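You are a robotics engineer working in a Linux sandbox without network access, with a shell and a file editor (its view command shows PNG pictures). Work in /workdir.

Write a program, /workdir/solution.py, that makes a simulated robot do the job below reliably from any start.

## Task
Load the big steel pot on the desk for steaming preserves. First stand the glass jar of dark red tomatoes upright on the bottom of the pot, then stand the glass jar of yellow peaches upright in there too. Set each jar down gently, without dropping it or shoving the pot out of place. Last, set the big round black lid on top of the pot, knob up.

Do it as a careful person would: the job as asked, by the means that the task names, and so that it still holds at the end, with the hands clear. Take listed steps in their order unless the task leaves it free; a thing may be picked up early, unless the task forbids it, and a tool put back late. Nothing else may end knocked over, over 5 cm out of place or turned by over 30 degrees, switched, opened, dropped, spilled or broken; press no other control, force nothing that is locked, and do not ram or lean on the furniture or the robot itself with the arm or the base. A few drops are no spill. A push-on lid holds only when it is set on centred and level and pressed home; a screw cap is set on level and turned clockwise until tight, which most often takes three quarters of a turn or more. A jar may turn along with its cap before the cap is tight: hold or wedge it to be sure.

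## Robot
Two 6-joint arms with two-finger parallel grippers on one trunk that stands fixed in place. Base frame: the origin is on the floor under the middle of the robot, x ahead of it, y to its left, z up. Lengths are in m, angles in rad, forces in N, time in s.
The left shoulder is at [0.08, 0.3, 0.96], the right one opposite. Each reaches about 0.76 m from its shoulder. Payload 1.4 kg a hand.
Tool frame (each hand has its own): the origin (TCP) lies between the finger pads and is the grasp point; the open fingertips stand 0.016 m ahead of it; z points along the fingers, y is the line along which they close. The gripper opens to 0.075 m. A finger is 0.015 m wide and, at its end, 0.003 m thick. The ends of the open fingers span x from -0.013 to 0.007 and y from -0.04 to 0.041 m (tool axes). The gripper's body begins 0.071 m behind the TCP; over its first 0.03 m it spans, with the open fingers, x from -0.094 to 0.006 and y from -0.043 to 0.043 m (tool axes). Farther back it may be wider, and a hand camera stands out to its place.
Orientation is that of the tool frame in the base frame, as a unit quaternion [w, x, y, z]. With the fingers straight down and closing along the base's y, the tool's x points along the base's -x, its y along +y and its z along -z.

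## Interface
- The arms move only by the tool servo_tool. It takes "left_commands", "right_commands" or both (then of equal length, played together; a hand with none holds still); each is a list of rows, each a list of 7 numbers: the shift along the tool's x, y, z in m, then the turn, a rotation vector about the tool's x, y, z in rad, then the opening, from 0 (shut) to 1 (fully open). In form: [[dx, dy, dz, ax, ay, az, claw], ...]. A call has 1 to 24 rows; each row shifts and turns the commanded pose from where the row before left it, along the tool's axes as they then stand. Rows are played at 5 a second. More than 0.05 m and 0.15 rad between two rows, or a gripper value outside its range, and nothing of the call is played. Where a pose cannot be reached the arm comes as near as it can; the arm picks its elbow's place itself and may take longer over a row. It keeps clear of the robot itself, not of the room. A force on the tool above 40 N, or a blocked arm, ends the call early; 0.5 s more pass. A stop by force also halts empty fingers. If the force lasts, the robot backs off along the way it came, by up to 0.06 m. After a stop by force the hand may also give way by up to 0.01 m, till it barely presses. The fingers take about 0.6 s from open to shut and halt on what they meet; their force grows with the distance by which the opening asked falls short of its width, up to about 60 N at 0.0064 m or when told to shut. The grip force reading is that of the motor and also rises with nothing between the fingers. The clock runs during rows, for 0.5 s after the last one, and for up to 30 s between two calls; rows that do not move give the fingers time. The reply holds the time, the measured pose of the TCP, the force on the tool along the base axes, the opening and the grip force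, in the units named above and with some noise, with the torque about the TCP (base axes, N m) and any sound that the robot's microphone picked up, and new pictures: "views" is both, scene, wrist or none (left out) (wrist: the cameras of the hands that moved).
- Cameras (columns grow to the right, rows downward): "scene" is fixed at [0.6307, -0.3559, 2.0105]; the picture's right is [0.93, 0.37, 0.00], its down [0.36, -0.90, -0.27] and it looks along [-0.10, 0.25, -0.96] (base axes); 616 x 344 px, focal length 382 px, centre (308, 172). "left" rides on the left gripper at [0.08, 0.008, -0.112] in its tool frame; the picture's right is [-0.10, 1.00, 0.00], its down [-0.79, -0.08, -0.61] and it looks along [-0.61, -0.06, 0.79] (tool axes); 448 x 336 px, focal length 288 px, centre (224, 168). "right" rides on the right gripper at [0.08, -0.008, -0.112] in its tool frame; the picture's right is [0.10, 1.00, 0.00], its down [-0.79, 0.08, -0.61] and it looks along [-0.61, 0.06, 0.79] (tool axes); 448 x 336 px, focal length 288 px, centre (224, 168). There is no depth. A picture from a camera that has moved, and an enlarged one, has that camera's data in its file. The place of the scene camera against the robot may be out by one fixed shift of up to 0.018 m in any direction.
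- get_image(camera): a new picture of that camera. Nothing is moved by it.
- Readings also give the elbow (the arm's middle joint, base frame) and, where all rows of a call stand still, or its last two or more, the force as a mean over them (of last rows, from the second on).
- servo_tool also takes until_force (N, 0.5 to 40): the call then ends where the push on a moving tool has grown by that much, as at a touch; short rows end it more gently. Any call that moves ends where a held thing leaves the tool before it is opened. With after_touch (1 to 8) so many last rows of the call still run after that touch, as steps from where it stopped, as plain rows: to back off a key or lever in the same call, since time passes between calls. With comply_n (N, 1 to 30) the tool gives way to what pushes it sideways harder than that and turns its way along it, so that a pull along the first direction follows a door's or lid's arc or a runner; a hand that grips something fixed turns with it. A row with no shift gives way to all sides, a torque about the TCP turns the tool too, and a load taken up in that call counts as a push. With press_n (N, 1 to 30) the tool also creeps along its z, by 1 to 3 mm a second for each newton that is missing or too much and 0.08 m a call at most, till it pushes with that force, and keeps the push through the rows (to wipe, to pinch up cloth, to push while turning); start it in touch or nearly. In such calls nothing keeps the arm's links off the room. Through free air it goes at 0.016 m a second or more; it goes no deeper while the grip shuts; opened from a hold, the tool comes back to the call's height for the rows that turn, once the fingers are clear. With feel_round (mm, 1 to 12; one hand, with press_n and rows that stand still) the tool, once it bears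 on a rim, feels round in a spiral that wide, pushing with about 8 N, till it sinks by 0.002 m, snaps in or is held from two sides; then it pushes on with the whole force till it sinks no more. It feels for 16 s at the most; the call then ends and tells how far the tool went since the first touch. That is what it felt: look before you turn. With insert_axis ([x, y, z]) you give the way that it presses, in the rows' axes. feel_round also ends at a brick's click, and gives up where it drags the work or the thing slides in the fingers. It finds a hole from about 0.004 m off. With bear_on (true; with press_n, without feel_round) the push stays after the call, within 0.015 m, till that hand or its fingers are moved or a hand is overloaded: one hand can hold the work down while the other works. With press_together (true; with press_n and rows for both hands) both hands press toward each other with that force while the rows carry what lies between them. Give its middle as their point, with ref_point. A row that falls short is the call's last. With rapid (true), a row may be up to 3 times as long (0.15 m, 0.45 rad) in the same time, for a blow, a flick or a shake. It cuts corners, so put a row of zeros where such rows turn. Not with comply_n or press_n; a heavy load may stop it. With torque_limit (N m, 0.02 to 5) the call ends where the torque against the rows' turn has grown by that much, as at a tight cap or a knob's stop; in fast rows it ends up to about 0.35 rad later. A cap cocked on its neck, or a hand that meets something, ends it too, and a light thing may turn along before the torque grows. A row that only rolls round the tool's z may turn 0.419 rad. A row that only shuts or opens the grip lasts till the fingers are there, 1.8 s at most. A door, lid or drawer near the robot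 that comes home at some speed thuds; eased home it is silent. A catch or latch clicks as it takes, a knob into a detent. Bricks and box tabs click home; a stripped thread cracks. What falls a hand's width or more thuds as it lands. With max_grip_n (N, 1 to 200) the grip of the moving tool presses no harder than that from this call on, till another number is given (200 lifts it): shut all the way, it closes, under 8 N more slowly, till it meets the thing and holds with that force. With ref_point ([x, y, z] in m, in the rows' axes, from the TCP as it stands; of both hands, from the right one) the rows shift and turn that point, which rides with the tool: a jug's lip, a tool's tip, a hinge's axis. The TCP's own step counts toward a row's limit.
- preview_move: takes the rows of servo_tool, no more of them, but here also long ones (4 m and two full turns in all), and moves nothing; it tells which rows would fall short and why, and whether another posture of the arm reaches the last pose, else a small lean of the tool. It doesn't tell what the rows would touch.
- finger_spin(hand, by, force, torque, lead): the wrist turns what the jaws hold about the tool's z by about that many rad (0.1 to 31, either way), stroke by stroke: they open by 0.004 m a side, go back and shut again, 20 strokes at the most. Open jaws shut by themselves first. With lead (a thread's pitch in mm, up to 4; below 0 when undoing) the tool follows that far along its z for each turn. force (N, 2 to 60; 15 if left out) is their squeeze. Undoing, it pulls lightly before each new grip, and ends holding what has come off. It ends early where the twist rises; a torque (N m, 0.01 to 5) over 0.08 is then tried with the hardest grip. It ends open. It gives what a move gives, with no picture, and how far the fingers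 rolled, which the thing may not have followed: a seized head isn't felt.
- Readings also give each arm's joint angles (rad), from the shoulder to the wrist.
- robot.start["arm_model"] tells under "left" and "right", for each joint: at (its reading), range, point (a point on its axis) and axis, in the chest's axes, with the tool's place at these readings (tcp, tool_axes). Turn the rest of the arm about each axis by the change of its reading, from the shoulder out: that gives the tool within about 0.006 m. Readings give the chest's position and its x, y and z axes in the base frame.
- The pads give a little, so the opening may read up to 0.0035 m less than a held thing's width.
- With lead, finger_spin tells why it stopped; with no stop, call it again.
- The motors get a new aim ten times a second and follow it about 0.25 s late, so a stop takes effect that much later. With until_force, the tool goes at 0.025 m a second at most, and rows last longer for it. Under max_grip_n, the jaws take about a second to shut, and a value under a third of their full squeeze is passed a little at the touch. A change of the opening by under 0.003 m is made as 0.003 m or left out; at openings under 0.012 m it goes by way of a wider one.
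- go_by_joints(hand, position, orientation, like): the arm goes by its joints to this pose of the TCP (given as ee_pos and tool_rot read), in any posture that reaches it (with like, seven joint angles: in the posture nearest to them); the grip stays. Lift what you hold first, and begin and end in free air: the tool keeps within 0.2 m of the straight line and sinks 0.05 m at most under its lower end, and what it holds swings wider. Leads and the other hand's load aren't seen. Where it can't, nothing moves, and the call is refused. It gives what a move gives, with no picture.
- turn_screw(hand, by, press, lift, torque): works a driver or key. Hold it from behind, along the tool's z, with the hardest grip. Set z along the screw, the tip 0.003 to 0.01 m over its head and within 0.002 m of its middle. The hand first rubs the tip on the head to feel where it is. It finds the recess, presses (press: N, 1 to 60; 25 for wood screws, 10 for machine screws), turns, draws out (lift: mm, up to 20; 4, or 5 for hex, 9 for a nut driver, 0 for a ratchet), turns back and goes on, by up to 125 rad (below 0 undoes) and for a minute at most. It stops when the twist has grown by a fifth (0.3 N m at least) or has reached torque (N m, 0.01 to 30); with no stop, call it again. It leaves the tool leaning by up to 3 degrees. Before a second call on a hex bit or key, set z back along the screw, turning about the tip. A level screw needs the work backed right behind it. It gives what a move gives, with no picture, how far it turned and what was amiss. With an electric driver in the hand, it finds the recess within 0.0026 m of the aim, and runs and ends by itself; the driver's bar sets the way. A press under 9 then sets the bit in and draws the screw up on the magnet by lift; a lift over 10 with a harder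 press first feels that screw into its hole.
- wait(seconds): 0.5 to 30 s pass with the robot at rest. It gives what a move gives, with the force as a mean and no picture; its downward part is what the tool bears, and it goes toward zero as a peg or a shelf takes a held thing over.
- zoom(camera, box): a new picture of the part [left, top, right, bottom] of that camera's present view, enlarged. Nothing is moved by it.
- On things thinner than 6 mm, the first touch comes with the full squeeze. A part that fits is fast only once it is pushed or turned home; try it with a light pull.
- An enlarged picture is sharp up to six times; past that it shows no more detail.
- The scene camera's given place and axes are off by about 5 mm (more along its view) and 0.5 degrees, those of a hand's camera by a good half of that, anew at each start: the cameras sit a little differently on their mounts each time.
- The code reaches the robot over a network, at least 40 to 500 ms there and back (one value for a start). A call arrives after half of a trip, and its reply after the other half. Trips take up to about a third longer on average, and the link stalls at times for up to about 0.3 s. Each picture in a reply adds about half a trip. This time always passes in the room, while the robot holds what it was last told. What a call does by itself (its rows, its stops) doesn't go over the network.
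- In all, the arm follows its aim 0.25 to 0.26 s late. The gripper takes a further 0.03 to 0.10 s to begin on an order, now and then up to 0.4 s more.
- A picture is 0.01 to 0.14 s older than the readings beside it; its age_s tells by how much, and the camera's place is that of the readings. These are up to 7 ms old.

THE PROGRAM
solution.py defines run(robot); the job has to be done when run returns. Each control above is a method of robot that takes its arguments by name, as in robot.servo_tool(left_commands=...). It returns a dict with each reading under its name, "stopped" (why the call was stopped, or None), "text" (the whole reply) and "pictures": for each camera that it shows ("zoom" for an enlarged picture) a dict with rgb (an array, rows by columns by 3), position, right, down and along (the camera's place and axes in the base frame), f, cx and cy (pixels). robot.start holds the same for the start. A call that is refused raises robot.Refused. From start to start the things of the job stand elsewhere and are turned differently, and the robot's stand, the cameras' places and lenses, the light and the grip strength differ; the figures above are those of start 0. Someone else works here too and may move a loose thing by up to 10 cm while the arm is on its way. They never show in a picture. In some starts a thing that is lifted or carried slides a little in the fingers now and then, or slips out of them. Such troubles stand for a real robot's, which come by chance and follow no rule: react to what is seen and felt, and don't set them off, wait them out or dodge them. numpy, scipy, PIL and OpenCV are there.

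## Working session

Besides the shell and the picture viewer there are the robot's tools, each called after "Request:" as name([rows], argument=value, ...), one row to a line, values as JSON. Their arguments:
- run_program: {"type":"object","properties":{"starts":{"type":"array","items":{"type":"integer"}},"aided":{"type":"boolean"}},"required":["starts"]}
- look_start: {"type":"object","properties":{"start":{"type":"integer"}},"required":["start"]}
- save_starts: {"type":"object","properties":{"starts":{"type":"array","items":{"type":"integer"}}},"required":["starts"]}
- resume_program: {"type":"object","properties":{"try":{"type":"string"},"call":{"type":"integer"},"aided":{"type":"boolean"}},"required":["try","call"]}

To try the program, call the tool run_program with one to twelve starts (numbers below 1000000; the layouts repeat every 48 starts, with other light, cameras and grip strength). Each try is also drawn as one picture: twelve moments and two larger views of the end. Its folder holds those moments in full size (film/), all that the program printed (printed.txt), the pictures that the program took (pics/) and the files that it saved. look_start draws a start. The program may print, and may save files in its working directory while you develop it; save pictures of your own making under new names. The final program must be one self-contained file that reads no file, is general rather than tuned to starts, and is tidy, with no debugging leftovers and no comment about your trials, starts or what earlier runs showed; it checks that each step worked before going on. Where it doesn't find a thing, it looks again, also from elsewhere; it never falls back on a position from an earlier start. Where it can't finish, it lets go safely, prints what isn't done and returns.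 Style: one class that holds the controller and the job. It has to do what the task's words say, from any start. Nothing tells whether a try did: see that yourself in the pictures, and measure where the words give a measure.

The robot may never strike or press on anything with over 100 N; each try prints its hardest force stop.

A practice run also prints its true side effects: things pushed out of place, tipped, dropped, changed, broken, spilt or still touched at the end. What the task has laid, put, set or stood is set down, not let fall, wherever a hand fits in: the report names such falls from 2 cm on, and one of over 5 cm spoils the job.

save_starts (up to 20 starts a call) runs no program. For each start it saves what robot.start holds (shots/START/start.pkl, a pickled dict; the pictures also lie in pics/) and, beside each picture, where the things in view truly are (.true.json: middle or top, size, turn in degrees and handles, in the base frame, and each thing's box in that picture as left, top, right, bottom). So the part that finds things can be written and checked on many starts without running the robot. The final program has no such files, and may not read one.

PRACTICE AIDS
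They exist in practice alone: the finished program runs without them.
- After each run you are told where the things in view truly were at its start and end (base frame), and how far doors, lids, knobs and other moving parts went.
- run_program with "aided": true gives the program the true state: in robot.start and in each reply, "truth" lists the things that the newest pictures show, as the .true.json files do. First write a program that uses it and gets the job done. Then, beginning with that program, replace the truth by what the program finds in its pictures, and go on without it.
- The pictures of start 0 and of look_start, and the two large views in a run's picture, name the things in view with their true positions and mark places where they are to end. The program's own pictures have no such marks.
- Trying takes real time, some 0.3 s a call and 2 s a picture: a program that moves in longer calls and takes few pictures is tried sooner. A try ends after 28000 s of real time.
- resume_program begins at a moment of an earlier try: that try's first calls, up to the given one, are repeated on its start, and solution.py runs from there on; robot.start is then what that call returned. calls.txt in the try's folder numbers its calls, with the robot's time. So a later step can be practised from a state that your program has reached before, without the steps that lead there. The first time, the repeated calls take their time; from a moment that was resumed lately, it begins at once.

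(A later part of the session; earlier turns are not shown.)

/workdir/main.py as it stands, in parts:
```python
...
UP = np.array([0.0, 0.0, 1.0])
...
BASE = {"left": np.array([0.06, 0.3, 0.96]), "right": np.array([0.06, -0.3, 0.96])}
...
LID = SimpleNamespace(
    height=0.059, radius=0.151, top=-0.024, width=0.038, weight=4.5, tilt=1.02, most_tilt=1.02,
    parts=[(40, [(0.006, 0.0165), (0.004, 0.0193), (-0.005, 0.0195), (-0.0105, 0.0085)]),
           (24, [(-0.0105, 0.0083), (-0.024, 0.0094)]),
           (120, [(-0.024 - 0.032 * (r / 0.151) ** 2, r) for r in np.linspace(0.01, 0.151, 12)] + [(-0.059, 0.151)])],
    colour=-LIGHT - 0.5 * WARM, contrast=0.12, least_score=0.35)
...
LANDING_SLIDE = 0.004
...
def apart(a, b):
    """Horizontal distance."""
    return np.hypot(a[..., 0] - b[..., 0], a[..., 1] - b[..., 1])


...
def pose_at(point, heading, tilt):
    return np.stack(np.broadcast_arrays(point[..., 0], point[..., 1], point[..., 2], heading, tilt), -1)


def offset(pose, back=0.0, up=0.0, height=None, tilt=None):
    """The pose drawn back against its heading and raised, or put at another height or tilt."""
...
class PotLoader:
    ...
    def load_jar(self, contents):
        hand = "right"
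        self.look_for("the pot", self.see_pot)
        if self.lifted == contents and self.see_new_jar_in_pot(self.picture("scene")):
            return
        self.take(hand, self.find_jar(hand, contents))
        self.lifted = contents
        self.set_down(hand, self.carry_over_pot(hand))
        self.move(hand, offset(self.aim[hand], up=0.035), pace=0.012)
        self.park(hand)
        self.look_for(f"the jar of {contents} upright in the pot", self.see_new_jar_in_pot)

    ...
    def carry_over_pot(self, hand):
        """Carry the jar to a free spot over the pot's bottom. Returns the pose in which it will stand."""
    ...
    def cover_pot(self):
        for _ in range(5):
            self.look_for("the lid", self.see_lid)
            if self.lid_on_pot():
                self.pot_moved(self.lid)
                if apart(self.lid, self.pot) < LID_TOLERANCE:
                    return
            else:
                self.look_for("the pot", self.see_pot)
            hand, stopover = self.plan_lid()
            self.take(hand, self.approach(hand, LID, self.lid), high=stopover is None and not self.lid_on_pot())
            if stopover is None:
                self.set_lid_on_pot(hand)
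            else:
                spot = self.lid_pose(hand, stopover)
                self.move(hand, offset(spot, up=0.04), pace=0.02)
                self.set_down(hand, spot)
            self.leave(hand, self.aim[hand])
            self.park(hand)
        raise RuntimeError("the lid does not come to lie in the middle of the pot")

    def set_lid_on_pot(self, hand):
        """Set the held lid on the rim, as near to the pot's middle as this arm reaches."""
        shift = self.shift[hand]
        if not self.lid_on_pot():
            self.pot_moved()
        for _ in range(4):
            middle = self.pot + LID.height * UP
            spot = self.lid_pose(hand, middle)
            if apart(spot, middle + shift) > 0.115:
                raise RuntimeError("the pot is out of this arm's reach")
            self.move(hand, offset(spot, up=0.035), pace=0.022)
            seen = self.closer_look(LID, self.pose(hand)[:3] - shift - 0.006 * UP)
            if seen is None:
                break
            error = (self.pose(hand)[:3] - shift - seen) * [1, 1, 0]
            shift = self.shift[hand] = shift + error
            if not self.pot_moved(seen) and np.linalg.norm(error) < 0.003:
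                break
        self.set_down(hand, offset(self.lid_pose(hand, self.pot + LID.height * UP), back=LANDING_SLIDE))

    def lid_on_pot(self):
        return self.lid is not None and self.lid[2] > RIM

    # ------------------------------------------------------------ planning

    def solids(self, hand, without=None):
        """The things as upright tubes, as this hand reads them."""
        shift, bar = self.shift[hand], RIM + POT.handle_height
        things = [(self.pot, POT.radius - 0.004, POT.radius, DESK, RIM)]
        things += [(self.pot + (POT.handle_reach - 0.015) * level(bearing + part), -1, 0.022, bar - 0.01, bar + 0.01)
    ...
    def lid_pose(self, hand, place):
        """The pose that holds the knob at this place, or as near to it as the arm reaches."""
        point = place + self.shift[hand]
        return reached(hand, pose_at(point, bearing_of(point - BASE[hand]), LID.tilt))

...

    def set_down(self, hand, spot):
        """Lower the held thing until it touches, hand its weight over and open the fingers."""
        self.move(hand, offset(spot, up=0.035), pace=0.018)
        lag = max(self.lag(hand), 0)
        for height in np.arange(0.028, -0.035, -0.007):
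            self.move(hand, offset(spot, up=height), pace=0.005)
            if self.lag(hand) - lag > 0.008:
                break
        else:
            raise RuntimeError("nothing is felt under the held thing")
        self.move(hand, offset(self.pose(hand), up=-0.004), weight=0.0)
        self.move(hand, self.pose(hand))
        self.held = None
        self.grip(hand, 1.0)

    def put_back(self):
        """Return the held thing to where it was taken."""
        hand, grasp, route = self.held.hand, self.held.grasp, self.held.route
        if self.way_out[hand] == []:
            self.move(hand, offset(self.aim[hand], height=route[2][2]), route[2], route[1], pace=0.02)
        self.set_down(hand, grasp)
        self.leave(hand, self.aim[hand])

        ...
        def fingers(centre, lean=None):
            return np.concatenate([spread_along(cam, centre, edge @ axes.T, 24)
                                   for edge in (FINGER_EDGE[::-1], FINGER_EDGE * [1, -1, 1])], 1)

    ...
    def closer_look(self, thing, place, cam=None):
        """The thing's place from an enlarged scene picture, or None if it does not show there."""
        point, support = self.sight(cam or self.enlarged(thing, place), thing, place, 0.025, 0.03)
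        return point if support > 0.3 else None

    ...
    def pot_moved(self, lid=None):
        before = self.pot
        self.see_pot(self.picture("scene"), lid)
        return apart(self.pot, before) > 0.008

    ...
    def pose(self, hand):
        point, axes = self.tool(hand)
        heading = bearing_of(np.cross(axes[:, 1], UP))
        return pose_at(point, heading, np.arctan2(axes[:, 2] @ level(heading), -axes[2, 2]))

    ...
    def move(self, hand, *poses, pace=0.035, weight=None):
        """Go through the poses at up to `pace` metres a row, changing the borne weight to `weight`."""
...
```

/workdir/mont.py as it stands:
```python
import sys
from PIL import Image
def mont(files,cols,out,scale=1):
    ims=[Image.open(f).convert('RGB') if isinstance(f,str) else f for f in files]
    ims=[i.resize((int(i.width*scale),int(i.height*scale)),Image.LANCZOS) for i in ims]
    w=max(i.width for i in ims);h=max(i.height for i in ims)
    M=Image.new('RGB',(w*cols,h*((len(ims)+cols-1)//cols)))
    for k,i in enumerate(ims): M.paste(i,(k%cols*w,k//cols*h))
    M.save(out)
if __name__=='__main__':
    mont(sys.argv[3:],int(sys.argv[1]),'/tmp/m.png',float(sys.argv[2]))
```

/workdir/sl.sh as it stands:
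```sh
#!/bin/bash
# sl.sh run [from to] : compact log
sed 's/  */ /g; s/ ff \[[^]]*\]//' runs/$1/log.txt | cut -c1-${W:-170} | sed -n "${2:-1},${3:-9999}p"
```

View /workdir/runs/017_start1045/film.png

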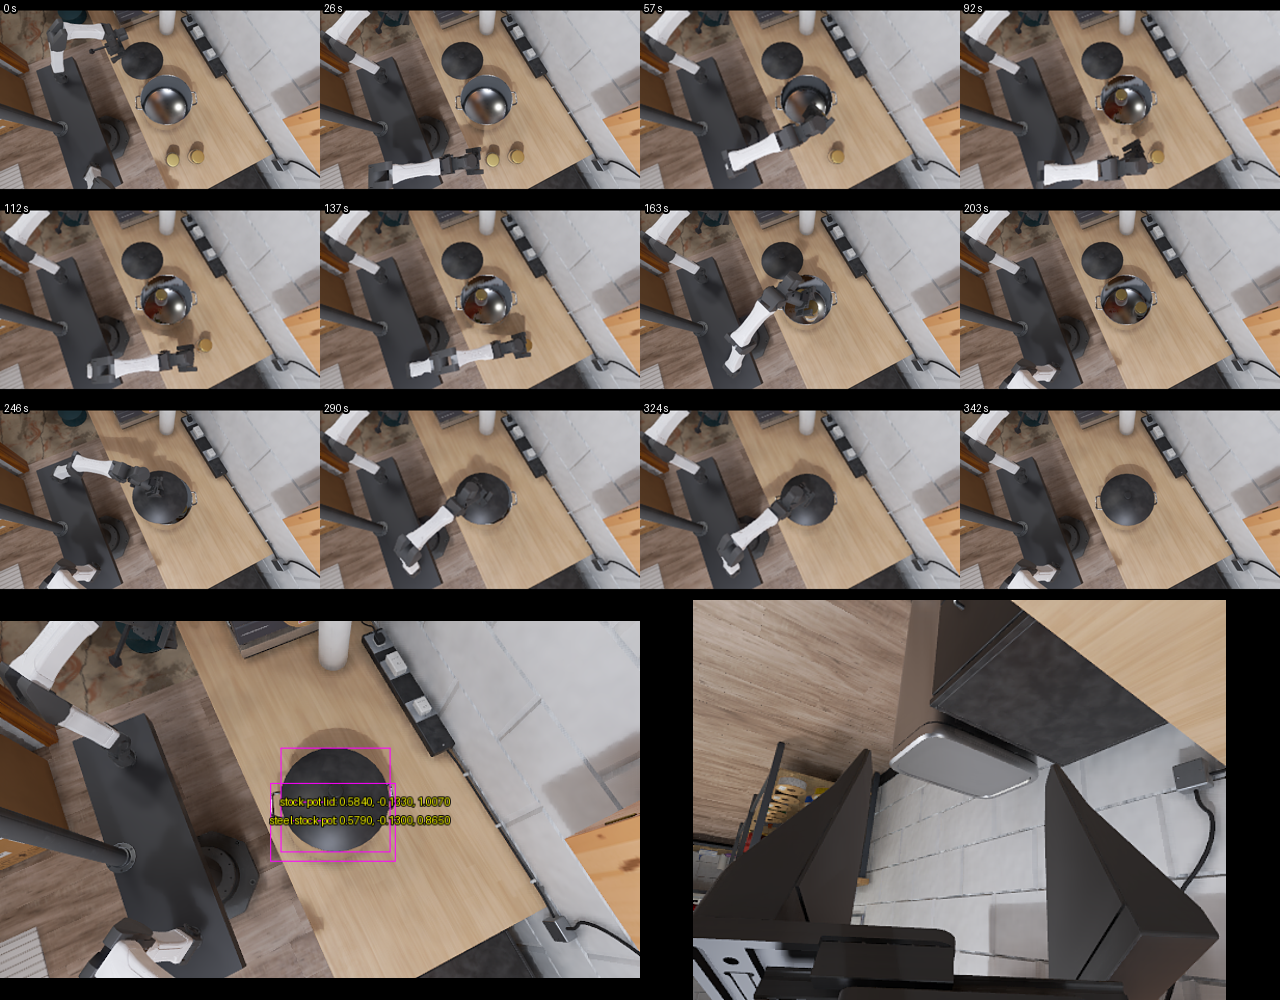

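```bash
cd /workdir && for d in runs/017*; do echo "$(basename $d) $(grep see_lid $d/log.txt | sed 's/.*True//; s/  */ /g' | tail -n +2 | tr '\n' ' ') | $(grep -E 'grip .* 0.0 ' $d/log.txt | awk '{printf "%s:%s ",substr($4,1,1),$6}') | $(grep -c TEXT $d/log.txt)"; done; ./sl.sh 017_start1021 | tail -32 | cut -c1-130
```

```text
017_start1014  [-5.6 4.7 59. ]  | r:0.0687 r:0.069 l:0.0389  | 0
017_start1018  [-35.4 28.2 59. ]  [ 1.4 -3.6 59. ]  | r:0.0683 r:0.0683 l:0.0388 r:0.0388  | 0
017_start1021  [ 6. -4.5 59. ]  | r:0.0683 r:0.0683 r:0.0386  | 0
017_start1027  [-1.9 -5.2 59. ]  | r:0.0691 r:0.0689 l:0.0389  | 0
017_start1028  [-31.6 21.1 59. ]  [ 4.1 0.3 59. ]  | r:0.0689 r:0.0689 l:0.039 r:0.039  | 0
017_start1045  [-19.4 15.9 59. ]  [ 5.1 -2.7 59. ]  | r:0.068 r:0.0683 l:0.0391 r:0.0389  | 0
017_start1046  [-7. 2.7 59. ]  | r:0.0683 r:0.0686 l:0.0389  | 0
017_start1047  [ -50.8 303.7 -161. ]  [ 1.7 -3.5 59. ]  | r:0.0685 r:0.0686 l:0.039  | 0
017_start1048  [-11.8 10.6 59. ]  [-0. -1.8 59. ]  | r:0.0686 r:0.0692 l:0.0391 r:0.039  | 0
017_start1049  [-11.3 6.7 59. ]  [ 5.7 4.3 59. ]  | r:0.0679 r:0.0677 l:0.0389 r:0.0376  | 0
017_start1050  [-5.7 13. 59. ]  [ 2.2 -1.9 59. ]  | r:0.0681 r:0.068 l:0.039 r:0.0387  | 0
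017_start1051  [-1.6 -4.8 59. ]  | r:0.0672 r:0.0677 l:0.0389  | 0
[100 t183] glide r [504 253 872] [47 58] n7 W4.5 miss [-2.2 -2.9 -3.9] dq [-4 3 31 -1 8 -8] w 0.0386
[101 t184] glide r [504 253 872] [47 58] n2 W4.8 miss [-1. -1.4 -7.3] dq [ -3 -20 55 -17 5 -5] w 0.0386
[101 t184] weigh 4.84
[102 t188] glide r [ 504 253 1092] [47 58] n17 W4.8 miss [ 0.8 1.6 -0.5] dq [ -2 15 10 -16 3 -3] w 0.0386
[103 t188] scan POT [ 560 -135 975] 0.54 [ 690 -190 975] 0.11 [645 -65 975] 0.10
[104 t192] glide r [ 559 51 1089] [33 58] n15 W4.8 miss [-0.9 0.6 -8.9] dq [ 5 14 6 8 -5 -2] w 0.0386
[105 t196] glide r [ 544 -134 1087] [19 58] n15 W4.8 miss [-0.9 -0. -9.1] dq [ 2 16 7 5 1 0] w 0.0386
[106 t196] sight LID fixed [ 557.5 -127.6 1053.9] d [-4.3 9.9 0. ] sup 0.83
[107 t196] scan POT [440 -75 975] 0.06 [ 545 -170 975] 0.04 [ 460 -135 975] 0.04
[108 t198] glide r [ 549 -144 1087] [18 58] n2 W4.8 miss [-1.6 -0.2 -4.6] dq [ 5 12 21 -6 -1 -4] w 0.0386
[109 t198] sight LID fixed [ 561.8 -137.1 1058.4] d [0.7 0.5 0. ] sup 0.89
[110 t198] scan POT [445 -95 975] 0.06 [ 465 -155 975] 0.03 [ 545 -180 975] 0.02
[111 t200] glide r [ 544 -145 1087] [18 58] n2 W4.8 miss [ 0.7 0.9 -3.9] dq [ 5 15 5 1 -6 -2] w 0.0386
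[112 t201] glide r [ 544 -145 1080] [18 58] n4 W4.8 miss [-0.5 0.2 -6.6] dq [ 5 18 -5 13 -7 2] w 0.0386
[113 t203] glide r [ 544 -145 1073] [18 58] n4 W4.8 miss [-1.3 1. -6.1] dq [ 5 16 -4 12 -4 1] w 0.0386
[114 t204] glide r [ 544 -145 1066] [18 58] n4 W4.8 miss [-0.9 0.3 -6. ] dq [ 3 18 -9 17 1 3] w 0.0386
[115 t206] glide r [ 544 -145 1059] [18 58] n4 W4.8 miss [-1. -0.7 -6.5] dq [ 5 17 -4 14 -3 -2] w 0.0386
[116 t207] glide r [ 544 -145 1052] [18 58] n4 W4.8 miss [ 0.5 -1.1 -0.6] dq [ 3 10 -7 3 -10 -7] w 0.0386
[117 t209] glide r [ 544 -145 1045] [18 58] n4 W4.8 miss [ 3.5 -0.7 4.9] dq [ 4 -1 -6 -21 -19 -14] w 0.0386
[118 t210] glide r [ 544 -145 1038] [18 58] n4 W4.8 miss [ 5.8 -0.6 10.4] dq [ 6 -17 -15 -47 -23 -20] w 0.0386
[119 t213] glide r [ 550 -146 1044] [17 61] n9 W0.0 miss [ 2.1 -0.3 2.7] dq [ 7 -13 -8 -9 -16 -22] w 0.0386
[120 t214] glide r [ 552 -146 1047] [18 62] n2 W0.0 miss [-0. -0. 0.1] dq [ 10 -12 -6 -12 -20 -20] w 0.0386
[121 t216] grip right 1.0 0.0749 0.0
[122 t218] glide r [ 521 -156 1057] [18 62] n4 W0.0 miss [-0.2 -0.9 -3.8] dq [ -4 12 -1 -19 9 5] w 0.0749
[123 t219] glide r [ 476 -170 1097] [18 45] n6 W0.0 miss [ 0.2 -0.6 -2.7] dq [-12 -8 16 -10 21 14] w 0.0749
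[124 t225] glide r [ 233 -569 1095] [-57 34] n23 W0.0 miss [-3.7 0.9 -3.4] dq [-3 9 -2 -5 2 -4] w 0.0749
[125 t225] scan LID [670 35 814] 0.20 [645 495 814] 0.10 [725 10 814] 0.09
[125 t225] scan LID [ 570 -140 1034] 0.72 [ 620 -60 1034] 0.23 [ 680 -105 1034] 0.10
[126 t225] sight LID fixed [ 568.7 -142. 1034. ] d [-1.3 -2. 0. ] sup 0.91
[126 t225] see_lid True [ 6. -4.5 59. ]
[127 t225] scan POT [605 -90 975] 0.02 [ 445 -170 975] 0.01 [ 540 -105 975] 0.01
PRINT Done.
```

```bash
cd /workdir && cp main.py main_v17.py && python3 - <<'E'
s=open('main.py').read()
def rep(a,b,n=1):
    global s
    assert s.count(a)==n,(a,s.count(a))
    s=s.replace(a,b)
a=s.index("    def set_lid_on_pot"); b=s.index("    def lid_on_pot")
s=s[:a]+'''    def set_lid_on_pot(self, hand):
        """Set the held lid on the rim, as near to the pot's middle as this arm reaches."""
        if not self.lid_on_pot():
            self.pot_moved()
        for _ in range(4):
            spot = self.lid_pose(hand, self.seat())
            if apart(spot, self.seat() + self.shift[hand]) > 0.115:
                raise RuntimeError("the pot is out of this arm's reach")
            self.move(hand, offset(spot, up=0.035), pace=0.022)
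            expected = self.pose(hand)[:3] - self.shift[hand]
            seen = self.closer_look(LID, expected - 0.006 * UP)
            if seen is None:
                break
            self.shift[hand] += (expected - seen) * [1, 1, 0]
            if not self.pot_moved(seen) and apart(seen, expected) < 0.003:
                break
        self.lower(hand, offset(self.lid_pose(hand, self.seat()), back=LANDING_SLIDE))
        for _ in range(3):
            seen, aim = self.closer_look(LID, self.seat()), self.aim[hand]
            if seen is None or not 0.003 < apart(seen, self.seat()) < 0.015:
                break
            self.move(hand, pose_at(aim[:3] + self.seat() - seen, *aim[3:]), pace=0.003)
        self.release(hand)

    def seat(self):
        """The place of the lid when it lies in the middle of the pot."""
        return self.pot + LID.height * UP

'''+s[b:]
rep("""        self.set_down(hand, self.carry_over_pot(hand))
""","""        self.lower(hand, self.carry_over_pot(hand))
        self.release(hand)
""")
rep("""                self.set_down(hand, spot)
""","""                self.lower(hand, spot)
                self.release(hand)
""")
rep("""        self.set_down(hand, grasp)
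""","""        self.lower(hand, grasp)
        self.release(hand)
""")
rep('''    def set_down(self, hand, spot):
        """Lower the held thing until it touches, hand its weight over and open the fingers."""''','''    def lower(self, hand, spot):
        """Lower the held thing until it touches, and hand its weight over."""''')
rep("""        self.move(hand, self.pose(hand))
        self.held = None
""","""        self.move(hand, self.pose(hand))

    def release(self, hand):
        self.held = None
""")
rep("""        middle = self.pot + LID.height * UP
        short = {hand: round(apart(self.lid_pose(hand, middle), middle + self.shift[hand]), 3) for hand in BASE}
""","""        seat = self.seat()
        short = {hand: round(apart(self.lid_pose(hand, seat), seat + self.shift[hand]), 3) for hand in BASE}
""")
open('main.py','w').write(s)
E
cat main.py dev.py > solution.py; python3 -m pyflakes main.py 2>&1 | head; awk 'length>120{print FILENAME": "FNR": "length}' main.py
```

```text
python3.13: No module named pyflakes
main.py: 750: 124
```

Request:
run_program(starts=[1052,1053,1054,1055,1021,1049,4,5,1065,1080,1088,1089], aided=true)

```text
start 1052: the program ran to its end; ended at 257 s after 157 calls; force stops 0; side effects: none; picture: runs/018_start1052/film.png
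truly, at the start (base frame, m): preserving jar middle [0.56, -0.42, 0.82], turned 4.0 degrees; stock pot top [0.657, -0.176, 0.759], turned -82.0 degrees; preserving jar middle [0.676, -0.471, 0.82], turned -151.0 degrees; stock pot lid middle [0.615, 0.241, 0.787], turned -87.0 degrees; steel stock pot middle [0.657, -0.176, 0.865], turned -82.0 degrees
truly, at the end (base frame, m): stock pot lid middle [0.657, -0.178, 1.007], turned -130.0 degrees; steel stock pot middle [0.657, -0.176, 0.865], turned -82.0 degrees
truly, parts that move: filament printer door turns from 0 (shut) to 100 (open) degrees: 0 at the start, 0 to 0 on the way, 0 at the end
Done.

start 1053: the program ran to its end; ended at 266 s after 164 calls; force stops 0; side effects: none; picture: runs/018_start1053/film.png
truly, at the start (base frame, m): preserving jar middle [0.419, -0.407, 0.82], turned 9.0 degrees; stock pot top [0.572, -0.154, 0.759], turned 90.0 degrees; preserving jar middle [0.555, -0.43, 0.82], turned -74.0 degrees; stock pot lid middle [0.559, 0.208, 0.787], turned 10.0 degrees; steel stock pot middle [0.572, -0.154, 0.865], turned 90.0 degrees; filament spool middle [0.745, 0.474, 0.996], turned 0.0 degrees; paper towel roll middle [0.81, 0.375, 0.895], turned 0.0 degrees
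truly, at the end (base frame, m): stock pot lid middle [0.575, -0.157, 1.007], turned -25.0 degrees; steel stock pot middle [0.572, -0.154, 0.865], turned 91.0 degrees; filament printer door middle [0.495, 0.717, 1.099], turned to 0.0 degrees (shut 0.0, open 100.0); filament spool middle [0.745, 0.474, 0.996], turned 0.0 degrees
truly, parts that move: filament printer door turns from 0 (shut) to 100 (open) degrees: 0 at the start, 0 to 0 on the way, 0 at the end
Trouble: the thing is not where it was seen.
Done.

start 1054: the program ran to its end; ended at 261 s after 161 calls; force stops 0; side effects: none; picture: runs/018_start1054/film.png
truly, at the start (base frame, m): preserving jar middle [0.456, -0.541, 0.82], turned 128.0 degrees; stock pot top [0.588, -0.151, 0.759], turned -1.0 degrees; preserving jar middle [0.601, -0.398, 0.82], turned 0.0 degrees; stock pot lid middle [0.582, 0.283, 0.787], turned -102.0 degrees; steel stock pot middle [0.588, -0.151, 0.865], turned -1.0 degrees
truly, at the end (base frame, m): stock pot lid middle [0.592, -0.15, 1.007], turned -139.0 degrees; steel stock pot middle [0.588, -0.151, 0.865], turned -1.0 degrees
Done.

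start 1055: the program ran to its end; ended at 276 s after 158 calls; force stops 0; side effects: none; picture: runs/018_start1055/film.png
truly, at the start (base frame, m): preserving jar middle [0.493, -0.446, 0.82], turned 99.0 degrees; stock pot top [0.63, -0.146, 0.759], turned -92.0 degrees; preserving jar middle [0.601, -0.463, 0.82], turned -4.0 degrees; stock pot lid middle [0.505, 0.257, 0.787], turned -102.0 degrees; steel stock pot middle [0.63, -0.146, 0.865], turned -92.0 degrees
truly, at the end (base frame, m): stock pot lid middle [0.634, -0.146, 1.007], turned -134.0 degrees; steel stock pot middle [0.63, -0.146, 0.865], turned -92.0 degrees
Done.

start 1021: the program ran to its end; ended at 233 s after 133 calls; force stops 0; side effects: none; picture: runs/018_start1021/film.png
truly, at the start (base frame, m): preserving jar middle [0.445, -0.426, 0.82], turned 161.0 degrees; stock pot top [0.546, -0.14, 0.759], turned 178.0 degrees; preserving jar middle [0.568, -0.559, 0.82], turned 35.0 degrees; stock pot lid middle [0.535, 0.219, 0.787], turned 92.0 degrees; steel stock pot middle [0.546, -0.14, 0.865], turned 178.0 degrees
truly, at the end (base frame, m): stock pot lid middle [0.548, -0.143, 1.007], turned 61.0 degrees; steel stock pot middle [0.546, -0.14, 0.865], turned 178.0 degrees; filament printer door middle [0.545, 0.717, 1.099], turned to 0.0 degrees (shut 0.0, open 100.0)
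truly, parts that move: filament printer door turns from 0 (shut) to 100 (open) degrees: 0 at the start, 0 to 0 on the way, 0 at the end; filament printer start button slides from 0 (shut) to 5 (open) mm: -0 at the start, -0 to -0 on the way, -0 at the end; printer job dial turns from 0 (shut) to 150 (open) degrees: 0 at the start, 0 to 0 on the way, 0 at the end
Done.

start 1049: the program ran to its end; ended at 220 s after 137 calls; force stops 0; side effects: none; picture: runs/018_start1049/film.png
truly, at the start (base frame, m): preserving jar middle [0.424, -0.518, 0.82], turned -4.0 degrees; stock pot top [0.568, -0.141, 0.759], turned 62.0 degrees; preserving jar middle [0.575, -0.461, 0.82], turned 170.0 degrees; stock pot lid middle [0.564, 0.262, 0.787], turned 79.0 degrees; steel stock pot middle [0.568, -0.141, 0.865], turned 62.0 degrees; filament spool middle [0.745, 0.524, 0.996], turned 0.0 degrees; paper towel roll middle [0.81, 0.425, 0.895], turned 0.0 degrees
truly, at the end (base frame, m): stock pot lid middle [0.569, -0.144, 1.007], turned 43.0 degrees; steel stock pot middle [0.568, -0.141, 0.865], turned 62.0 degrees; filament spool middle [0.745, 0.524, 0.996], turned 0.0 degrees
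Trouble: the thing is not where it was seen.
Done.

start 4: the program ran to its end; ended at 255 s after 171 calls; force stops 0; side effects: none; picture: runs/018_start4/film.png
truly, at the start (base frame, m): preserving jar middle [0.489, -0.378, 0.82], turned -106.0 degrees; stock pot top [0.55, -0.13, 0.759], turned 0.0 degrees; preserving jar middle [0.612, -0.382, 0.82], turned -50.0 degrees; stock pot lid middle [0.529, 0.261, 0.787], turned -105.0 degrees; steel stock pot middle [0.55, -0.13, 0.865], turned 0.0 degrees
truly, at the end (base frame, m): stock pot lid middle [0.554, -0.129, 1.007], turned -142.0 degrees; steel stock pot middle [0.55, -0.13, 0.865], turned 0.0 degrees
Done.

start 5: the program ran to its end; ended at 280 s after 157 calls; force stops 0; side effects: none; picture: runs/018_start5/film.png
truly, at the start (base frame, m): preserving jar middle [0.568, -0.535, 0.82], turned 109.0 degrees; stock pot top [0.633, -0.17, 0.759], turned 2.0 degrees; preserving jar middle [0.68, -0.41, 0.82], turned 0.0 degrees; stock pot lid middle [0.594, 0.258, 0.787], turned -8.0 degrees; steel stock pot middle [0.633, -0.17, 0.865], turned 2.0 degrees
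truly, at the end (base frame, m): stock pot lid middle [0.632, -0.172, 1.007], turned -55.0 degrees; steel stock pot middle [0.633, -0.17, 0.865], turned 2.0 degrees
truly, parts that move: filament printer door turns from 0 (shut) to 100 (open) degrees: 0 at the start, 0 to 0 on the way, 0 at the end
Done.

start 1065: the program ran to its end; ended at 345 s after 161 calls; force stops 0; side effects: stock pot lid is still touched; picture: runs/018_start1065/film.png
truly, at the start (base frame, m): preserving jar middle [0.536, -0.528, 0.82], turned -108.0 degrees; stock pot top [0.679, -0.136, 0.759], turned -2.0 degrees; preserving jar middle [0.664, -0.49, 0.82], turned -132.0 degrees; stock pot lid middle [0.631, 0.255, 0.787], turned -5.0 degrees; steel stock pot middle [0.679, -0.136, 0.865], turned -2.0 degrees
truly, at the end (base frame, m): preserving jar middle [0.724, -0.062, 0.824], turned -42.0 degrees; stock pot top [0.679, -0.136, 0.759], turned -2.0 degrees; preserving jar middle [0.768, -0.165, 0.824], turned -113.0 degrees; stock pot lid middle [0.481, 0.143, 1.002], turned -14.0 degrees; steel stock pot middle [0.679, -0.136, 0.865], turned -2.0 degrees; filament printer door middle [0.595, 0.767, 1.099], turned to 0.0 degrees (shut 0.0, open 100.0)
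truly, parts that move: filament printer door turns from 0 (shut) to 100 (open) degrees: 0 at the start, 0 to 0 on the way, 0 at the end
Trouble: the arm is held up.
Trouble: the arm is held up.
Trouble: the arm is held up.
Trouble: the arm is held up.
Trouble: the arm is held up.
Trouble: the arm is held up.
Trouble: the arm is held up.
Trouble: the arm is held up.
Trouble: the arm is held up.
Trouble: the arm is held up.
Trouble: the arm is held up.
Trouble: the arm is held up.
Not done: the lid is not on the pot.

start 1080: the program ran to its end; ended at 246 s after 138 calls; force stops 0; side effects: none; picture: runs/018_start1080/film.png
truly, at the start (base frame, m): preserving jar middle [0.419, -0.486, 0.82], turned 115.0 degrees; stock pot top [0.52, -0.166, 0.759], turned 177.0 degrees; preserving jar middle [0.566, -0.595, 0.82], turned -26.0 degrees; stock pot lid middle [0.544, 0.234, 0.787], turned -81.0 degrees; steel stock pot middle [0.52, -0.166, 0.865], turned 177.0 degrees; filament spool middle [0.745, 0.474, 0.996], turned 0.0 degrees; paper towel roll middle [0.81, 0.375, 0.895], turned 0.0 degrees
truly, at the end (base frame, m): stock pot lid middle [0.521, -0.167, 1.007], turned -119.0 degrees; steel stock pot middle [0.52, -0.166, 0.865], turned 177.0 degrees; filament spool middle [0.745, 0.474, 0.996], turned 0.0 degrees
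Trouble: the thing is not where it was seen.
Done.

start 1088: the program ran to its end; ended at 236 s after 122 calls; force stops 0; side effects: none; picture: runs/018_start1088/film.png
truly, at the start (base frame, m): preserving jar middle [0.423, -0.541, 0.82], turned 134.0 degrees; stock pot top [0.523, -0.234, 0.759], turned 92.0 degrees; preserving jar middle [0.585, -0.45, 0.82], turned 167.0 degrees; stock pot lid middle [0.627, 0.178, 0.787], turned -178.0 degrees; steel stock pot middle [0.523, -0.234, 0.865], turned 92.0 degrees; filament spool middle [0.795, 0.474, 0.996], turned 0.0 degrees
truly, at the end (base frame, m): preserving jar middle [0.572, -0.29, 0.824], turned 86.0 degrees; stock pot lid middle [0.498, -0.202, 1.007], turned 145.0 degrees; steel stock pot middle [0.523, -0.234, 0.865], turned 92.0 degrees; filament printer door middle [0.545, 0.717, 1.099], turned to 0.0 degrees (shut 0.0, open 100.0)
truly, parts that move: filament printer door turns from 0 (shut) to 100 (open) degrees: 0 at the start, 0 to 0 on the way, 0 at the end
Done.

start 1089: the program ran to its end; ended at 204 s after 126 calls; force stops 0; side effects: none; picture: runs/018_start1089/film.png
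truly, at the start (base frame, m): preserving jar middle [0.522, -0.385, 0.82], turned 111.0 degrees; stock pot top [0.572, -0.07, 0.759], turned 78.0 degrees; preserving jar middle [0.56, -0.515, 0.82], turned 84.0 degrees; stock pot lid middle [0.611, 0.297, 0.787], turned -96.0 degrees; steel stock pot middle [0.572, -0.07, 0.865], turned 78.0 degrees
truly, at the end (base frame, m): stock pot lid middle [0.573, -0.07, 1.007], turned -133.0 degrees; steel stock pot middle [0.572, -0.07, 0.865], turned 78.0 degrees
Done.
```

```bash
cd /workdir; W=150 ./sl.sh 018_start1065 | awk '/plan_lid/{n++} n>=1{print}' | sed -n 1,75p
```

```text
[88 t185] plan_lid ('left', array([0.5, 0.2, 0.8]))
[88 t185] plan_grasp left LID turn 0 room 151.9
[89 t192] glide l [ 554 256 1095] [-5 45] n14 W0.0 miss [-1.2 -1.4 0. ] dq [ 2 -15 18 9 -4 4] w 0.075
[90 t195] glide l [554 256 864] [-5 45] n11 W0.0 miss [ 0. 0.1 -1.9] dq [ -1 -7 -10 5 -3 2] w 0.075
[91 t195] hand_view left 0.85 [-1. 0.4 -3.8]
[91 t195] sight LID hand [635. 256.4 790.3] d [ 1.1 7.5 -23.7] sup 0.75
[92 t195] scan LID [615 265 814] 0.71 [605 335 814] 0.17 [675 260 814] 0.10
[93 t200] glide l [603 259 800] [-5 58] n10 W0.0 miss [ 0.4 -0.9 1.4] dq [ -5 -14 12 9 4 -3] w 0.075
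[94 t200] hand_view left 0.93 [-1.7 0.4 -1.7]
[94 t200] sight LID hand [635. 256.5 793.6] d [0. 0.1 3.3] sup 0.57
[95 t204] glide l [633 257 794] [-5 58] n7 W0.0 miss [ 1.2 -0.6 2.6] dq [ -5 -14 14 -18 3 1] w 0.075
[96 t206] grip left 0.0 0.0387 52.5
 TRUE 97 lid (0.63, 0.255, 0.787) 0
[97 t208] glide l [633 257 798] [-5 58] n8 W4.5 miss [ 1.2 0. -0.4] dq [ -4 16 -9 -23 9 1] w 0.0387
 TRUE 98 lid (0.623, 0.255, 0.791) 1
[98 t210] glide l [633 257 814] [-5 58] n4 W4.5 miss [ -5.3 0.3 -12.1] dq [-4 28 2 6 6 -1] w 0.0387
 TRUE 99 lid (0.623, 0.255, 0.812) 1
[99 t212] glide l [633 257 834] [-5 58] n4 W4.5 miss [ -5.2 0.1 -10.4] dq [-4 23 12 14 7 -4] w 0.0387
 TRUE 100 lid (0.628, 0.254, 0.821) 0
[100 t213] glide l [633 257 834] [-5 58] n3 W5.7 miss [-0.1 -1.1 -1.7] dq [-6 15 9 14 6 0] w 0.0387
[100 t213] weigh 5.71
 TRUE 101 lid (0.629, 0.254, 0.822) 1
[101 t215] glide l [633 257 834] [-5 58] n2 W5.7 miss [ 0.1 -0.8 -1.4] dq [-4 15 -5 9 3 5] w 0.0387
 TRUE 102 lid (0.543, 0.198, 0.819) 0
[102 t217] glide l [548 198 834] [-12 58] n9 W5.7 miss [-0.8 0.9 -4.4] dq [ 4 20 -14 16 -3 8] w 0.0387
 TRUE 103 lid (0.543, 0.196, 0.82) 1
[103 t219] glide l [548 198 829] [-12 58] n2 W5.7 miss [-1.2 -0.8 0.7] dq [ 0 -8 -8 13 5 6] w 0.0387
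 TRUE 104 lid (0.542, 0.196, 0.812) 1
[104 t221] glide l [548 198 822] [-12 58] n4 W5.7 miss [-1.5 0.7 -0.2] dq [ -4 -16 -5 20 8 6] w 0.0387
 TRUE 105 lid (0.543, 0.196, 0.804) 0
[105 t222] glide l [548 198 815] [-12 58] n4 W5.7 miss [-0.8 0.7 -1. ] dq [ -3 -12 -8 22 8 4] w 0.0387
 TRUE 106 lid (0.543, 0.196, 0.798) 0
[106 t224] glide l [548 198 808] [-12 58] n4 W5.7 miss [-0.7 0.5 0.1] dq [ -3 -15 -13 22 5 5] w 0.0387
 TRUE 107 lid (0.542, 0.196, 0.79) 0
[107 t226] glide l [548 198 801] [-12 58] n4 W5.7 miss [-1.6 1.1 -0.8] dq [ 0 -14 -10 20 4 6] w 0.0387
 TRUE 108 lid (0.544, 0.195, 0.788) 0
[108 t228] glide l [548 198 794] [-12 58] n4 W5.7 miss [ 0.2 -1.5 3.2] dq [ 1 -20 -1 14 1 2] w 0.0387
 TRUE 109 lid (0.547, 0.194, 0.787) 0
[109 t230] glide l [548 198 787] [-12 58] n4 W5.7 miss [ 4.3 -0.8 9.5] dq [ -2 -27 6 -5 -6 -4] w 0.0387
 TRUE 110 lid (0.55, 0.193, 0.787) 0
[110 t232] glide l [552 198 792] [-12 60] n10 W0.0 miss [ 1.8 -0.6 2.8] dq [ 0 -14 6 6 -6 -5] w 0.0387
[111 t234] glide l [554 197 795] [-12 61] n2 W0.0 miss [-0.3 -2. 0.2] dq [ -2 -11 6 4 -3 -4] w 0.0387
[112 t235] grip left 1.0 0.0747 0.0
[113 t237] glide l [522 203 805] [-12 61] n4 W0.0 miss [-2.4 0.8 -3. ] dq [-2 14 -6 8 -2 -1] w 0.0747
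[114 t239] glide l [476 213 845] [-12 45] n6 W0.0 miss [ 2.2 -1.3 1.5] dq [ 0 13 5 -10 -2 1] w 0.0747
[115 t244] glide l [ 476 213 1095] [-12 45] n20 W0.0 miss [ 1.5 -0.3 -2.1] dq [ -4 -4 10 -11 6 -3] w 0.0747
[116 t248] glide l [ 341 453 1095] [29 34] n14 W0.0 miss [-1.4 -2.3 -0.2] dq [ -8 -1 0 -13 6 -5] w 0.0747
[117 t248] scan LID [535 205 814] 0.69 [680 160 814] 0.14 [795 45 814] 0.11
[118 t248] sight LID fixed [535.7 202.1 814. ] d [ 0.7 -2.9 0. ] sup 0.86
[118 t248] see_lid True [-132.7 330.5 -161. ]
[119 t248] scan POT [ 670 -130 975] 0.45 [ 645 -185 975] 0.11 [ 775 -130 975] 0.11
[119 t248] plan_grasp left LID turn 0 room 146.1
[119 t248] plan_grasp right LID turn 0 room 107.1
[119 t248] plan_lid ('right', None)
[119 t248] plan_grasp right LID turn 0 room 107.1
[120 t255] glide r [ 526 -350 1095] [-6 40] n21 W0.0 miss [-2.4 2.5 4.4] dq [ 1 -9 -13 17 3 6] w 0.075
[121 t261] glide r [ 497 138 1095] [45 45] n21 W0.0 miss [-1.9 4.4 1.2] dq [ 6 39 -113 64 -3 11] w 0.075
[122 t264] glide r [497 138 879] [45 45] n11 W0.0 miss [ -5.3 -1.3 -13.2] dq [ 8 1 4 9 -4 1] w 0.075
[123 t264] hand_view right 0.94 [ 2.7 -3.1 2.9]
[123 t264] sight LID hand [547.9 202.8 834.1] d [-5.4 8.6 5.3] sup 0.77
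[124 t264] scan LID [535 205 814] 0.55 [600 240 814] 0.15 [470 175 814] 0.13
[125 t268] glide r [525 180 844] [45 58] n8 W0.0 miss [-2.4 -1.4 -7.3] dq [-1 -5 20 10 -1 -5] w 0.075
[126 t268] hand_view right 0.94 [ 2.7 -3.1 2.9]
[126 t268] sight LID hand [546.6 204. 833.2] d [-1.3 1.2 -0.8] sup 0.66
[127 t272] glide r [545 203 833] [45 58] n7 W0.0 miss [-2.4 -2.9 -8.6] dq [ 0 -13 41 -23 -4 -7] w 0.075
[128 t273] glide r [545 203 833] [45 58] n2 W0.0 miss [-0.2 -0.2 -0.8] dq [-1 -7 4 -1 -3 -6] w 0.075
 TRUE 129 lid (0.549, 0.193, 0.787) 0
[129 t274] grip right 0.0 0.0391 53.2
 TRUE 130 lid (0.548, 0.192, 0.788) 0
[130 t277] glide r [545 203 837] [45 58] n8 W4.5 miss [ 0.3 -1.7 -1.1] dq [ -2 5 4 -20 -10 -7] w 0.0391
 TRUE 131 lid (0.546, 0.193, 0.801) 1
[131 t279] glide r [545 203 853] [45 58] n4 W4.5 miss [-1.2 -1. -3.3] dq [-2 17 3 8 -8 -6] w 0.0391
 TRUE 132 lid (0.529, 0.191, 0.805) 2
[132 t280] glide r [533 203 873] [45 58] n4 W4.5 miss [ -4. -2.2 -19.4] dq [ -1 39 -16 28 6 -5] w 0.0391
 TRUE 133 lid (0.535, 0.197, 0.819) 1
```

```bash
cd /workdir && W=150 ./sl.sh 018_start1088 | awk '/plan_lid/{n++} n>=1{print}' | grep -v "glide . \[.*n4 " | sed -n 1,90p
```

```text
[79 t161] plan_lid ('left', None)
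[79 t161] plan_grasp left LID turn 0 room 168.1
[80 t167] glide l [ 549 196 1095] [-12 45] n16 W0.0 miss [3. 0. 4.3] dq [ 5 -5 -6 9 -2 2] w 0.0751
[81 t170] glide l [549 196 864] [-12 45] n11 W0.0 miss [-1.6 0. -0.5] dq [ 2 -15 -5 8 -4 8] w 0.0751
[82 t170] hand_view left 0.73 [3.4 0.8 2.7]
[82 t170] sight LID hand [625.7 176.5 814.4] d [-1.1 -2.4 0.4] sup 0.74
[83 t170] scan LID [615 170 814] 0.64 [600 230 814] 0.16 [670 200 814] 0.08
[84 t174] glide l [594 183 824] [-12 58] n8 W0.0 miss [-2.2 0.8 -2.1] dq [ 5 -12 5 7 -7 0] w 0.0751
[85 t174] hand_view left 0.95 [2.4 0.9 2.2]
[85 t174] sight LID hand [626.1 177.9 813.5] d [ 0.4 1.4 -0.9] sup 0.66
[86 t177] glide l [624 178 813] [-12 58] n7 W0.0 miss [1.3 1.1 2.4] dq [ -1 -14 8 -6 -3 -7] w 0.0751
 TRUE 87 lid (0.627, 0.177, 0.787) 0
[87 t179] grip left 0.0 0.0389 55.8
 TRUE 88 lid (0.626, 0.177, 0.787) 0
[88 t181] glide l [624 178 817] [-12 58] n8 W4.5 miss [ 1. -0.7 0. ] dq [ 1 14 -9 -27 8 -7] w 0.0389
 TRUE 89 lid (0.619, 0.178, 0.792) 2
 TRUE 90 lid (0.619, 0.178, 0.812) 2
 TRUE 91 lid (0.623, 0.176, 0.818) 1
[91 t186] glide l [624 178 853] [-12 58] n3 W5.7 miss [-0.1 1. -4.3] dq [ -1 20 -11 13 0 -1] w 0.0389
[91 t186] weigh 5.65
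 TRUE 92 lid (0.625, 0.176, 1.046) 0
[92 t190] glide l [ 624 178 1073] [-12 58] n16 W5.7 miss [-0.1 -0.7 2.2] dq [ 2 -15 14 -15 -6 2] w 0.0389
[93 t190] scan POT [ 520 -240 975] 0.56 [ 615 -145 975] 0.11 [ 615 -245 975] 0.11
 TRUE 94 lid (0.593, -0.014, 1.045) 0
[94 t194] glide l [ 592 -12 1071] [-30 58] n15 W5.7 miss [-0.3 0.2 5.1] dq [ 2 -18 10 -12 0 -2] w 0.0389
 TRUE 95 lid (0.482, -0.183, 1.031) 1
[95 t198] glide l [ 494 -191 1068] [-49 58] n15 W5.7 miss [ 0.5 -2.3 -5.6] dq [ 2 -9 26 -20 0 -2] w 0.0389
[96 t198] sight LID fixed [ 472. -190.1 1057.4] d [ 2.1 -0.7 0. ] sup 0.47
[97 t198] scan POT [ 515 -245 975] 0.18 [ 555 -200 975] 0.08 [ 595 -155 975] 0.05
 TRUE 98 lid (0.48, -0.181, 1.043) 0
[98 t200] glide l [ 491 -189 1068] [-49 58] n2 W5.7 miss [-0.5 0.6 6.3] dq [ 4 9 -30 16 -6 -4] w 0.0389
 TRUE 99 lid (0.484, -0.186, 1.024) 1
 TRUE 100 lid (0.486, -0.188, 1.029) 0
 TRUE 101 lid (0.488, -0.191, 1.014) 0
 TRUE 102 lid (0.493, -0.196, 1.008) 0
 TRUE 103 lid (0.493, -0.197, 1.008) 0
 TRUE 104 lid (0.493, -0.197, 1.007) 0
 TRUE 105 lid (0.494, -0.198, 1.007) 0
 TRUE 106 lid (0.494, -0.199, 1.007) 0
[106 t214] glide l [ 494 -192 1036] [-49 62] n10 W0.0 miss [-0.3 -1.1 2.1] dq [ 1 1 7 -11 -3 -3] w 0.0389
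[107 t215] glide l [ 494 -193 1038] [-49 62] n2 W0.0 miss [ 0.5 0.4 -0.1] dq [ 1 1 8 -11 0 0] w 0.0389
[108 t215] sight LID fixed [ 513.3 -239.6 1034. ] d [-3.2 0.9 0. ] sup 0.53
[109 t217] glide l [ 497 -194 1038] [-49 62] n3 W0.0 miss [-1. 2.2 -0.5] dq [ -2 -18 21 -4 6 -6] w 0.0389
[110 t217] sight LID fixed [ 513.5 -239.7 1034. ] d [-3. 0.7 0. ] sup 0.52
 TRUE 111 lid (0.495, -0.199, 1.007) 0
[111 t219] glide l [ 500 -195 1038] [-49 62] n3 W0.0 miss [-2.7 2.8 -0.8] dq [ -4 -24 29 -1 7 -6] w 0.0389
[112 t219] sight LID fixed [ 513.3 -239.6 1034. ] d [-3.2 0.9 0. ] sup 0.51
 TRUE 113 lid (0.498, -0.201, 1.007) 0
[113 t221] glide l [ 503 -196 1038] [-49 62] n3 W0.0 miss [-3.6 1.4 -0.9] dq [ -6 -17 16 8 7 -6] w 0.0389
 TRUE 114 lid (0.498, -0.202, 1.007) 0
[114 t222] grip left 1.0 0.0748 0.0
[116 t226] glide l [ 450 -136 1088] [-49 45] n6 W0.0 miss [-0.1 1.8 6.4] dq [ 5 -11 33 -24 -4 3] w 0.0748
[117 t227] glide l [ 450 -136 1095] [-49 45] n2 W0.0 miss [-0.3 -0.2 -1.9] dq [ 2 -12 21 -14 -5 8] w 0.0748
[118 t231] glide l [ 506 223 1095] [-10 40] n16 W0.0 miss [ 1.7 1.8 -0.5] dq [ 4 11 -8 1 -10 2] w 0.0748
[119 t235] glide l [ 341 453 1095] [29 34] n16 W0.0 miss [-2. 0.7 -1.7] dq [ 6 3 2 -17 -10 0] w 0.0748
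[120 t235] scan LID [570 -45 814] 0.17 [600 475 814] 0.10 [660 -95 814] 0.10
[120 t235] scan LID [ 505 -230 1034] 0.31 [ 575 -145 1034] 0.21 [ 415 -140 1034] 0.15
[121 t235] sight LID fixed [ 512.6 -237.9 1034. ] d [ 7.6 -7.9 0. ] sup 0.42
[121 t235] see_lid True [-3.9 2.6 59. ]
[122 t235] scan POT [ 480 -200 975] 0.09 [ 400 -220 975] 0.05 [ 565 -145 975] 0.03
PRINT Done.
```

```bash
cd /workdir && W=150 ./sl.sh 018_start1065 | awk '/^\[132 /{n++} n>=1{print}' | sed -n 1,50p; ls runs/018_start1088/pics/*.png | tail -14 | xargs -n1 basename | tr '\n' ' '
```

```text
[132 t280] glide r [533 203 873] [45 58] n4 W4.5 miss [ -4. -2.2 -19.4] dq [ -1 39 -16 28 6 -5] w 0.0391
 TRUE 133 lid (0.535, 0.197, 0.819) 1
[133 t282] glide r [533 203 873] [45 58] n4 W6.3 miss [ 2. -0. -3.5] dq [ 0 14 4 -21 5 -3] w 0.0391
[133 t282] weigh 6.29
 TRUE 134 lid (0.489, 0.152, 1.046) 2
[134 t286] glide r [ 533 203 1093] [45 58] n17 W6.3 miss [2.5 3.8 0.4] dq [ -3 1 44 -57 8 -1] w 0.0391
[135 t286] scan POT [ 670 -130 975] 0.50 [ 645 -185 975] 0.11 [ 775 -130 975] 0.10
 TRUE 136 lid (0.591, 0.025, 1.045) 1
[136 t291] glide r [ 630 45 1091] [30 58] n14 W6.3 miss [1.6 3.5 0.7] dq [ 7 -2 1 -20 -4 0] w 0.0391
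 TRUE 137 lid (0.658, -0.128, 1.04) 1
[137 t295] glide r [ 679 -127 1088] [16 58] n14 W6.3 miss [-0.3 2.3 -1.8] dq [ 7 1 14 -27 -4 -2] w 0.0391
[138 t295] sight LID fixed [ 647.5 -118.1 1061.2] d [-0.9 13.6 0. ] sup 0.71
[139 t295] scan POT [ 675 -165 975] 0.06 [720 -30 975] 0.04 [545 -65 975] 0.03
 TRUE 140 lid (0.663, -0.141, 1.051) 2
[140 t298] glide r [ 680 -140 1088] [14 58] n2 W6.3 miss [1. 2.5 8.9] dq [ 6 -19 10 -29 -3 -9] w 0.0391
[141 t298] sight LID fixed [ 653.9 -130.5 1071.9] d [ 1.7 -0.1 0. ] sup 0.84
 TRUE 142 lid (0.663, -0.142, 1.051) 2
[142 t298] scan POT [ 675 -170 975] 0.04 [735 -35 975] 0.03 [ 540 -155 975] 0.03
 TRUE 143 lid (0.663, -0.141, 1.042) 1
[143 t300] glide r [ 675 -141 1088] [15 58] n2 W6.3 miss [ 1.2 1.2 -0.1] dq [ 4 -20 25 -34 5 -6] w 0.0391
 TRUE 144 lid (0.667, -0.141, 1.042) 2
[144 t302] glide r [ 675 -141 1081] [15 58] n4 W6.3 miss [0.8 1.4 6.8] dq [ 6 -32 40 -44 -2 -5] w 0.0391
 TRUE 145 lid (0.671, -0.139, 1.039) 2
[145 t304] glide r [ 675 -141 1074] [15 58] n4 W6.3 miss [ 0.3 1.3 10.7] dq [ 5 -34 33 -41 -4 -2] w 0.0391
 TRUE 146 lid (0.666, -0.142, 1.007) 0
 !! glide RuntimeError('the arm is held up')
PRINT Trouble: the arm is held up.
 TRUE 147 lid (0.633, -0.15, 1.008) 1
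 !! glide RuntimeError('the arm is held up')
PRINT Trouble: the arm is held up.
 TRUE 148 lid (0.596, -0.16, 1.013) 2
 !! glide RuntimeError('the arm is held up')
PRINT Trouble: the arm is held up.
 TRUE 149 lid (0.559, -0.17, 1.025) 3
 !! glide RuntimeError('the arm is held up')
PRINT Trouble: the arm is held up.
 TRUE 150 lid (0.528, -0.178, 1.032) 7
[150 t315] glide r [ 563 -168 1093] [15 36] n4 W0.0 miss [ -6.3 -1. -24.7] dq [ 1 14 86 -8 0 5] w 0.0391
 TRUE 151 lid (0.532, -0.02, 1.014) 5
 !! glide RuntimeError('the arm is held up')
PRINT Trouble: the arm is held up.
 TRUE 152 lid (0.494, -0.043, 1.029) 2
[152 t321] glide r [ 533 -16 1093] [30 41] n4 W0.0 miss [-10.2 -5.8 -26.6] dq [ 4 9 88 14 -6 2] w 0.0391
 TRUE 153 lid (0.483, 0.143, 0.999) 15
 !! glide RuntimeError('the arm is held up')
PRINT Trouble: the arm is held up.
 TRUE 154 lid (0.45, 0.109, 1.006) 7
 !! glide RuntimeError('the arm is held up')
PRINT Trouble: the arm is held up.
 TRUE 155 lid (0.416, 0.075, 1.015) 3
097_zoom.png 098_scene.png 101_left.png 102_scene.png 104_left.png 113_scene.png 116_zoom.png 117_scene.png 129_zoom.png 131_zoom.png 133_zoom.png 143_scene.png 144_zoom.png 145_scene.png 
```

```bash
cd /workdir && F=$(ls runs/018_start1088/pics/*.png | tail -9); python3 mont.py 3 0.7 $(echo $F | cut -d' ' -f1,2,3,7,8,9)
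```

```text
(no output)
```

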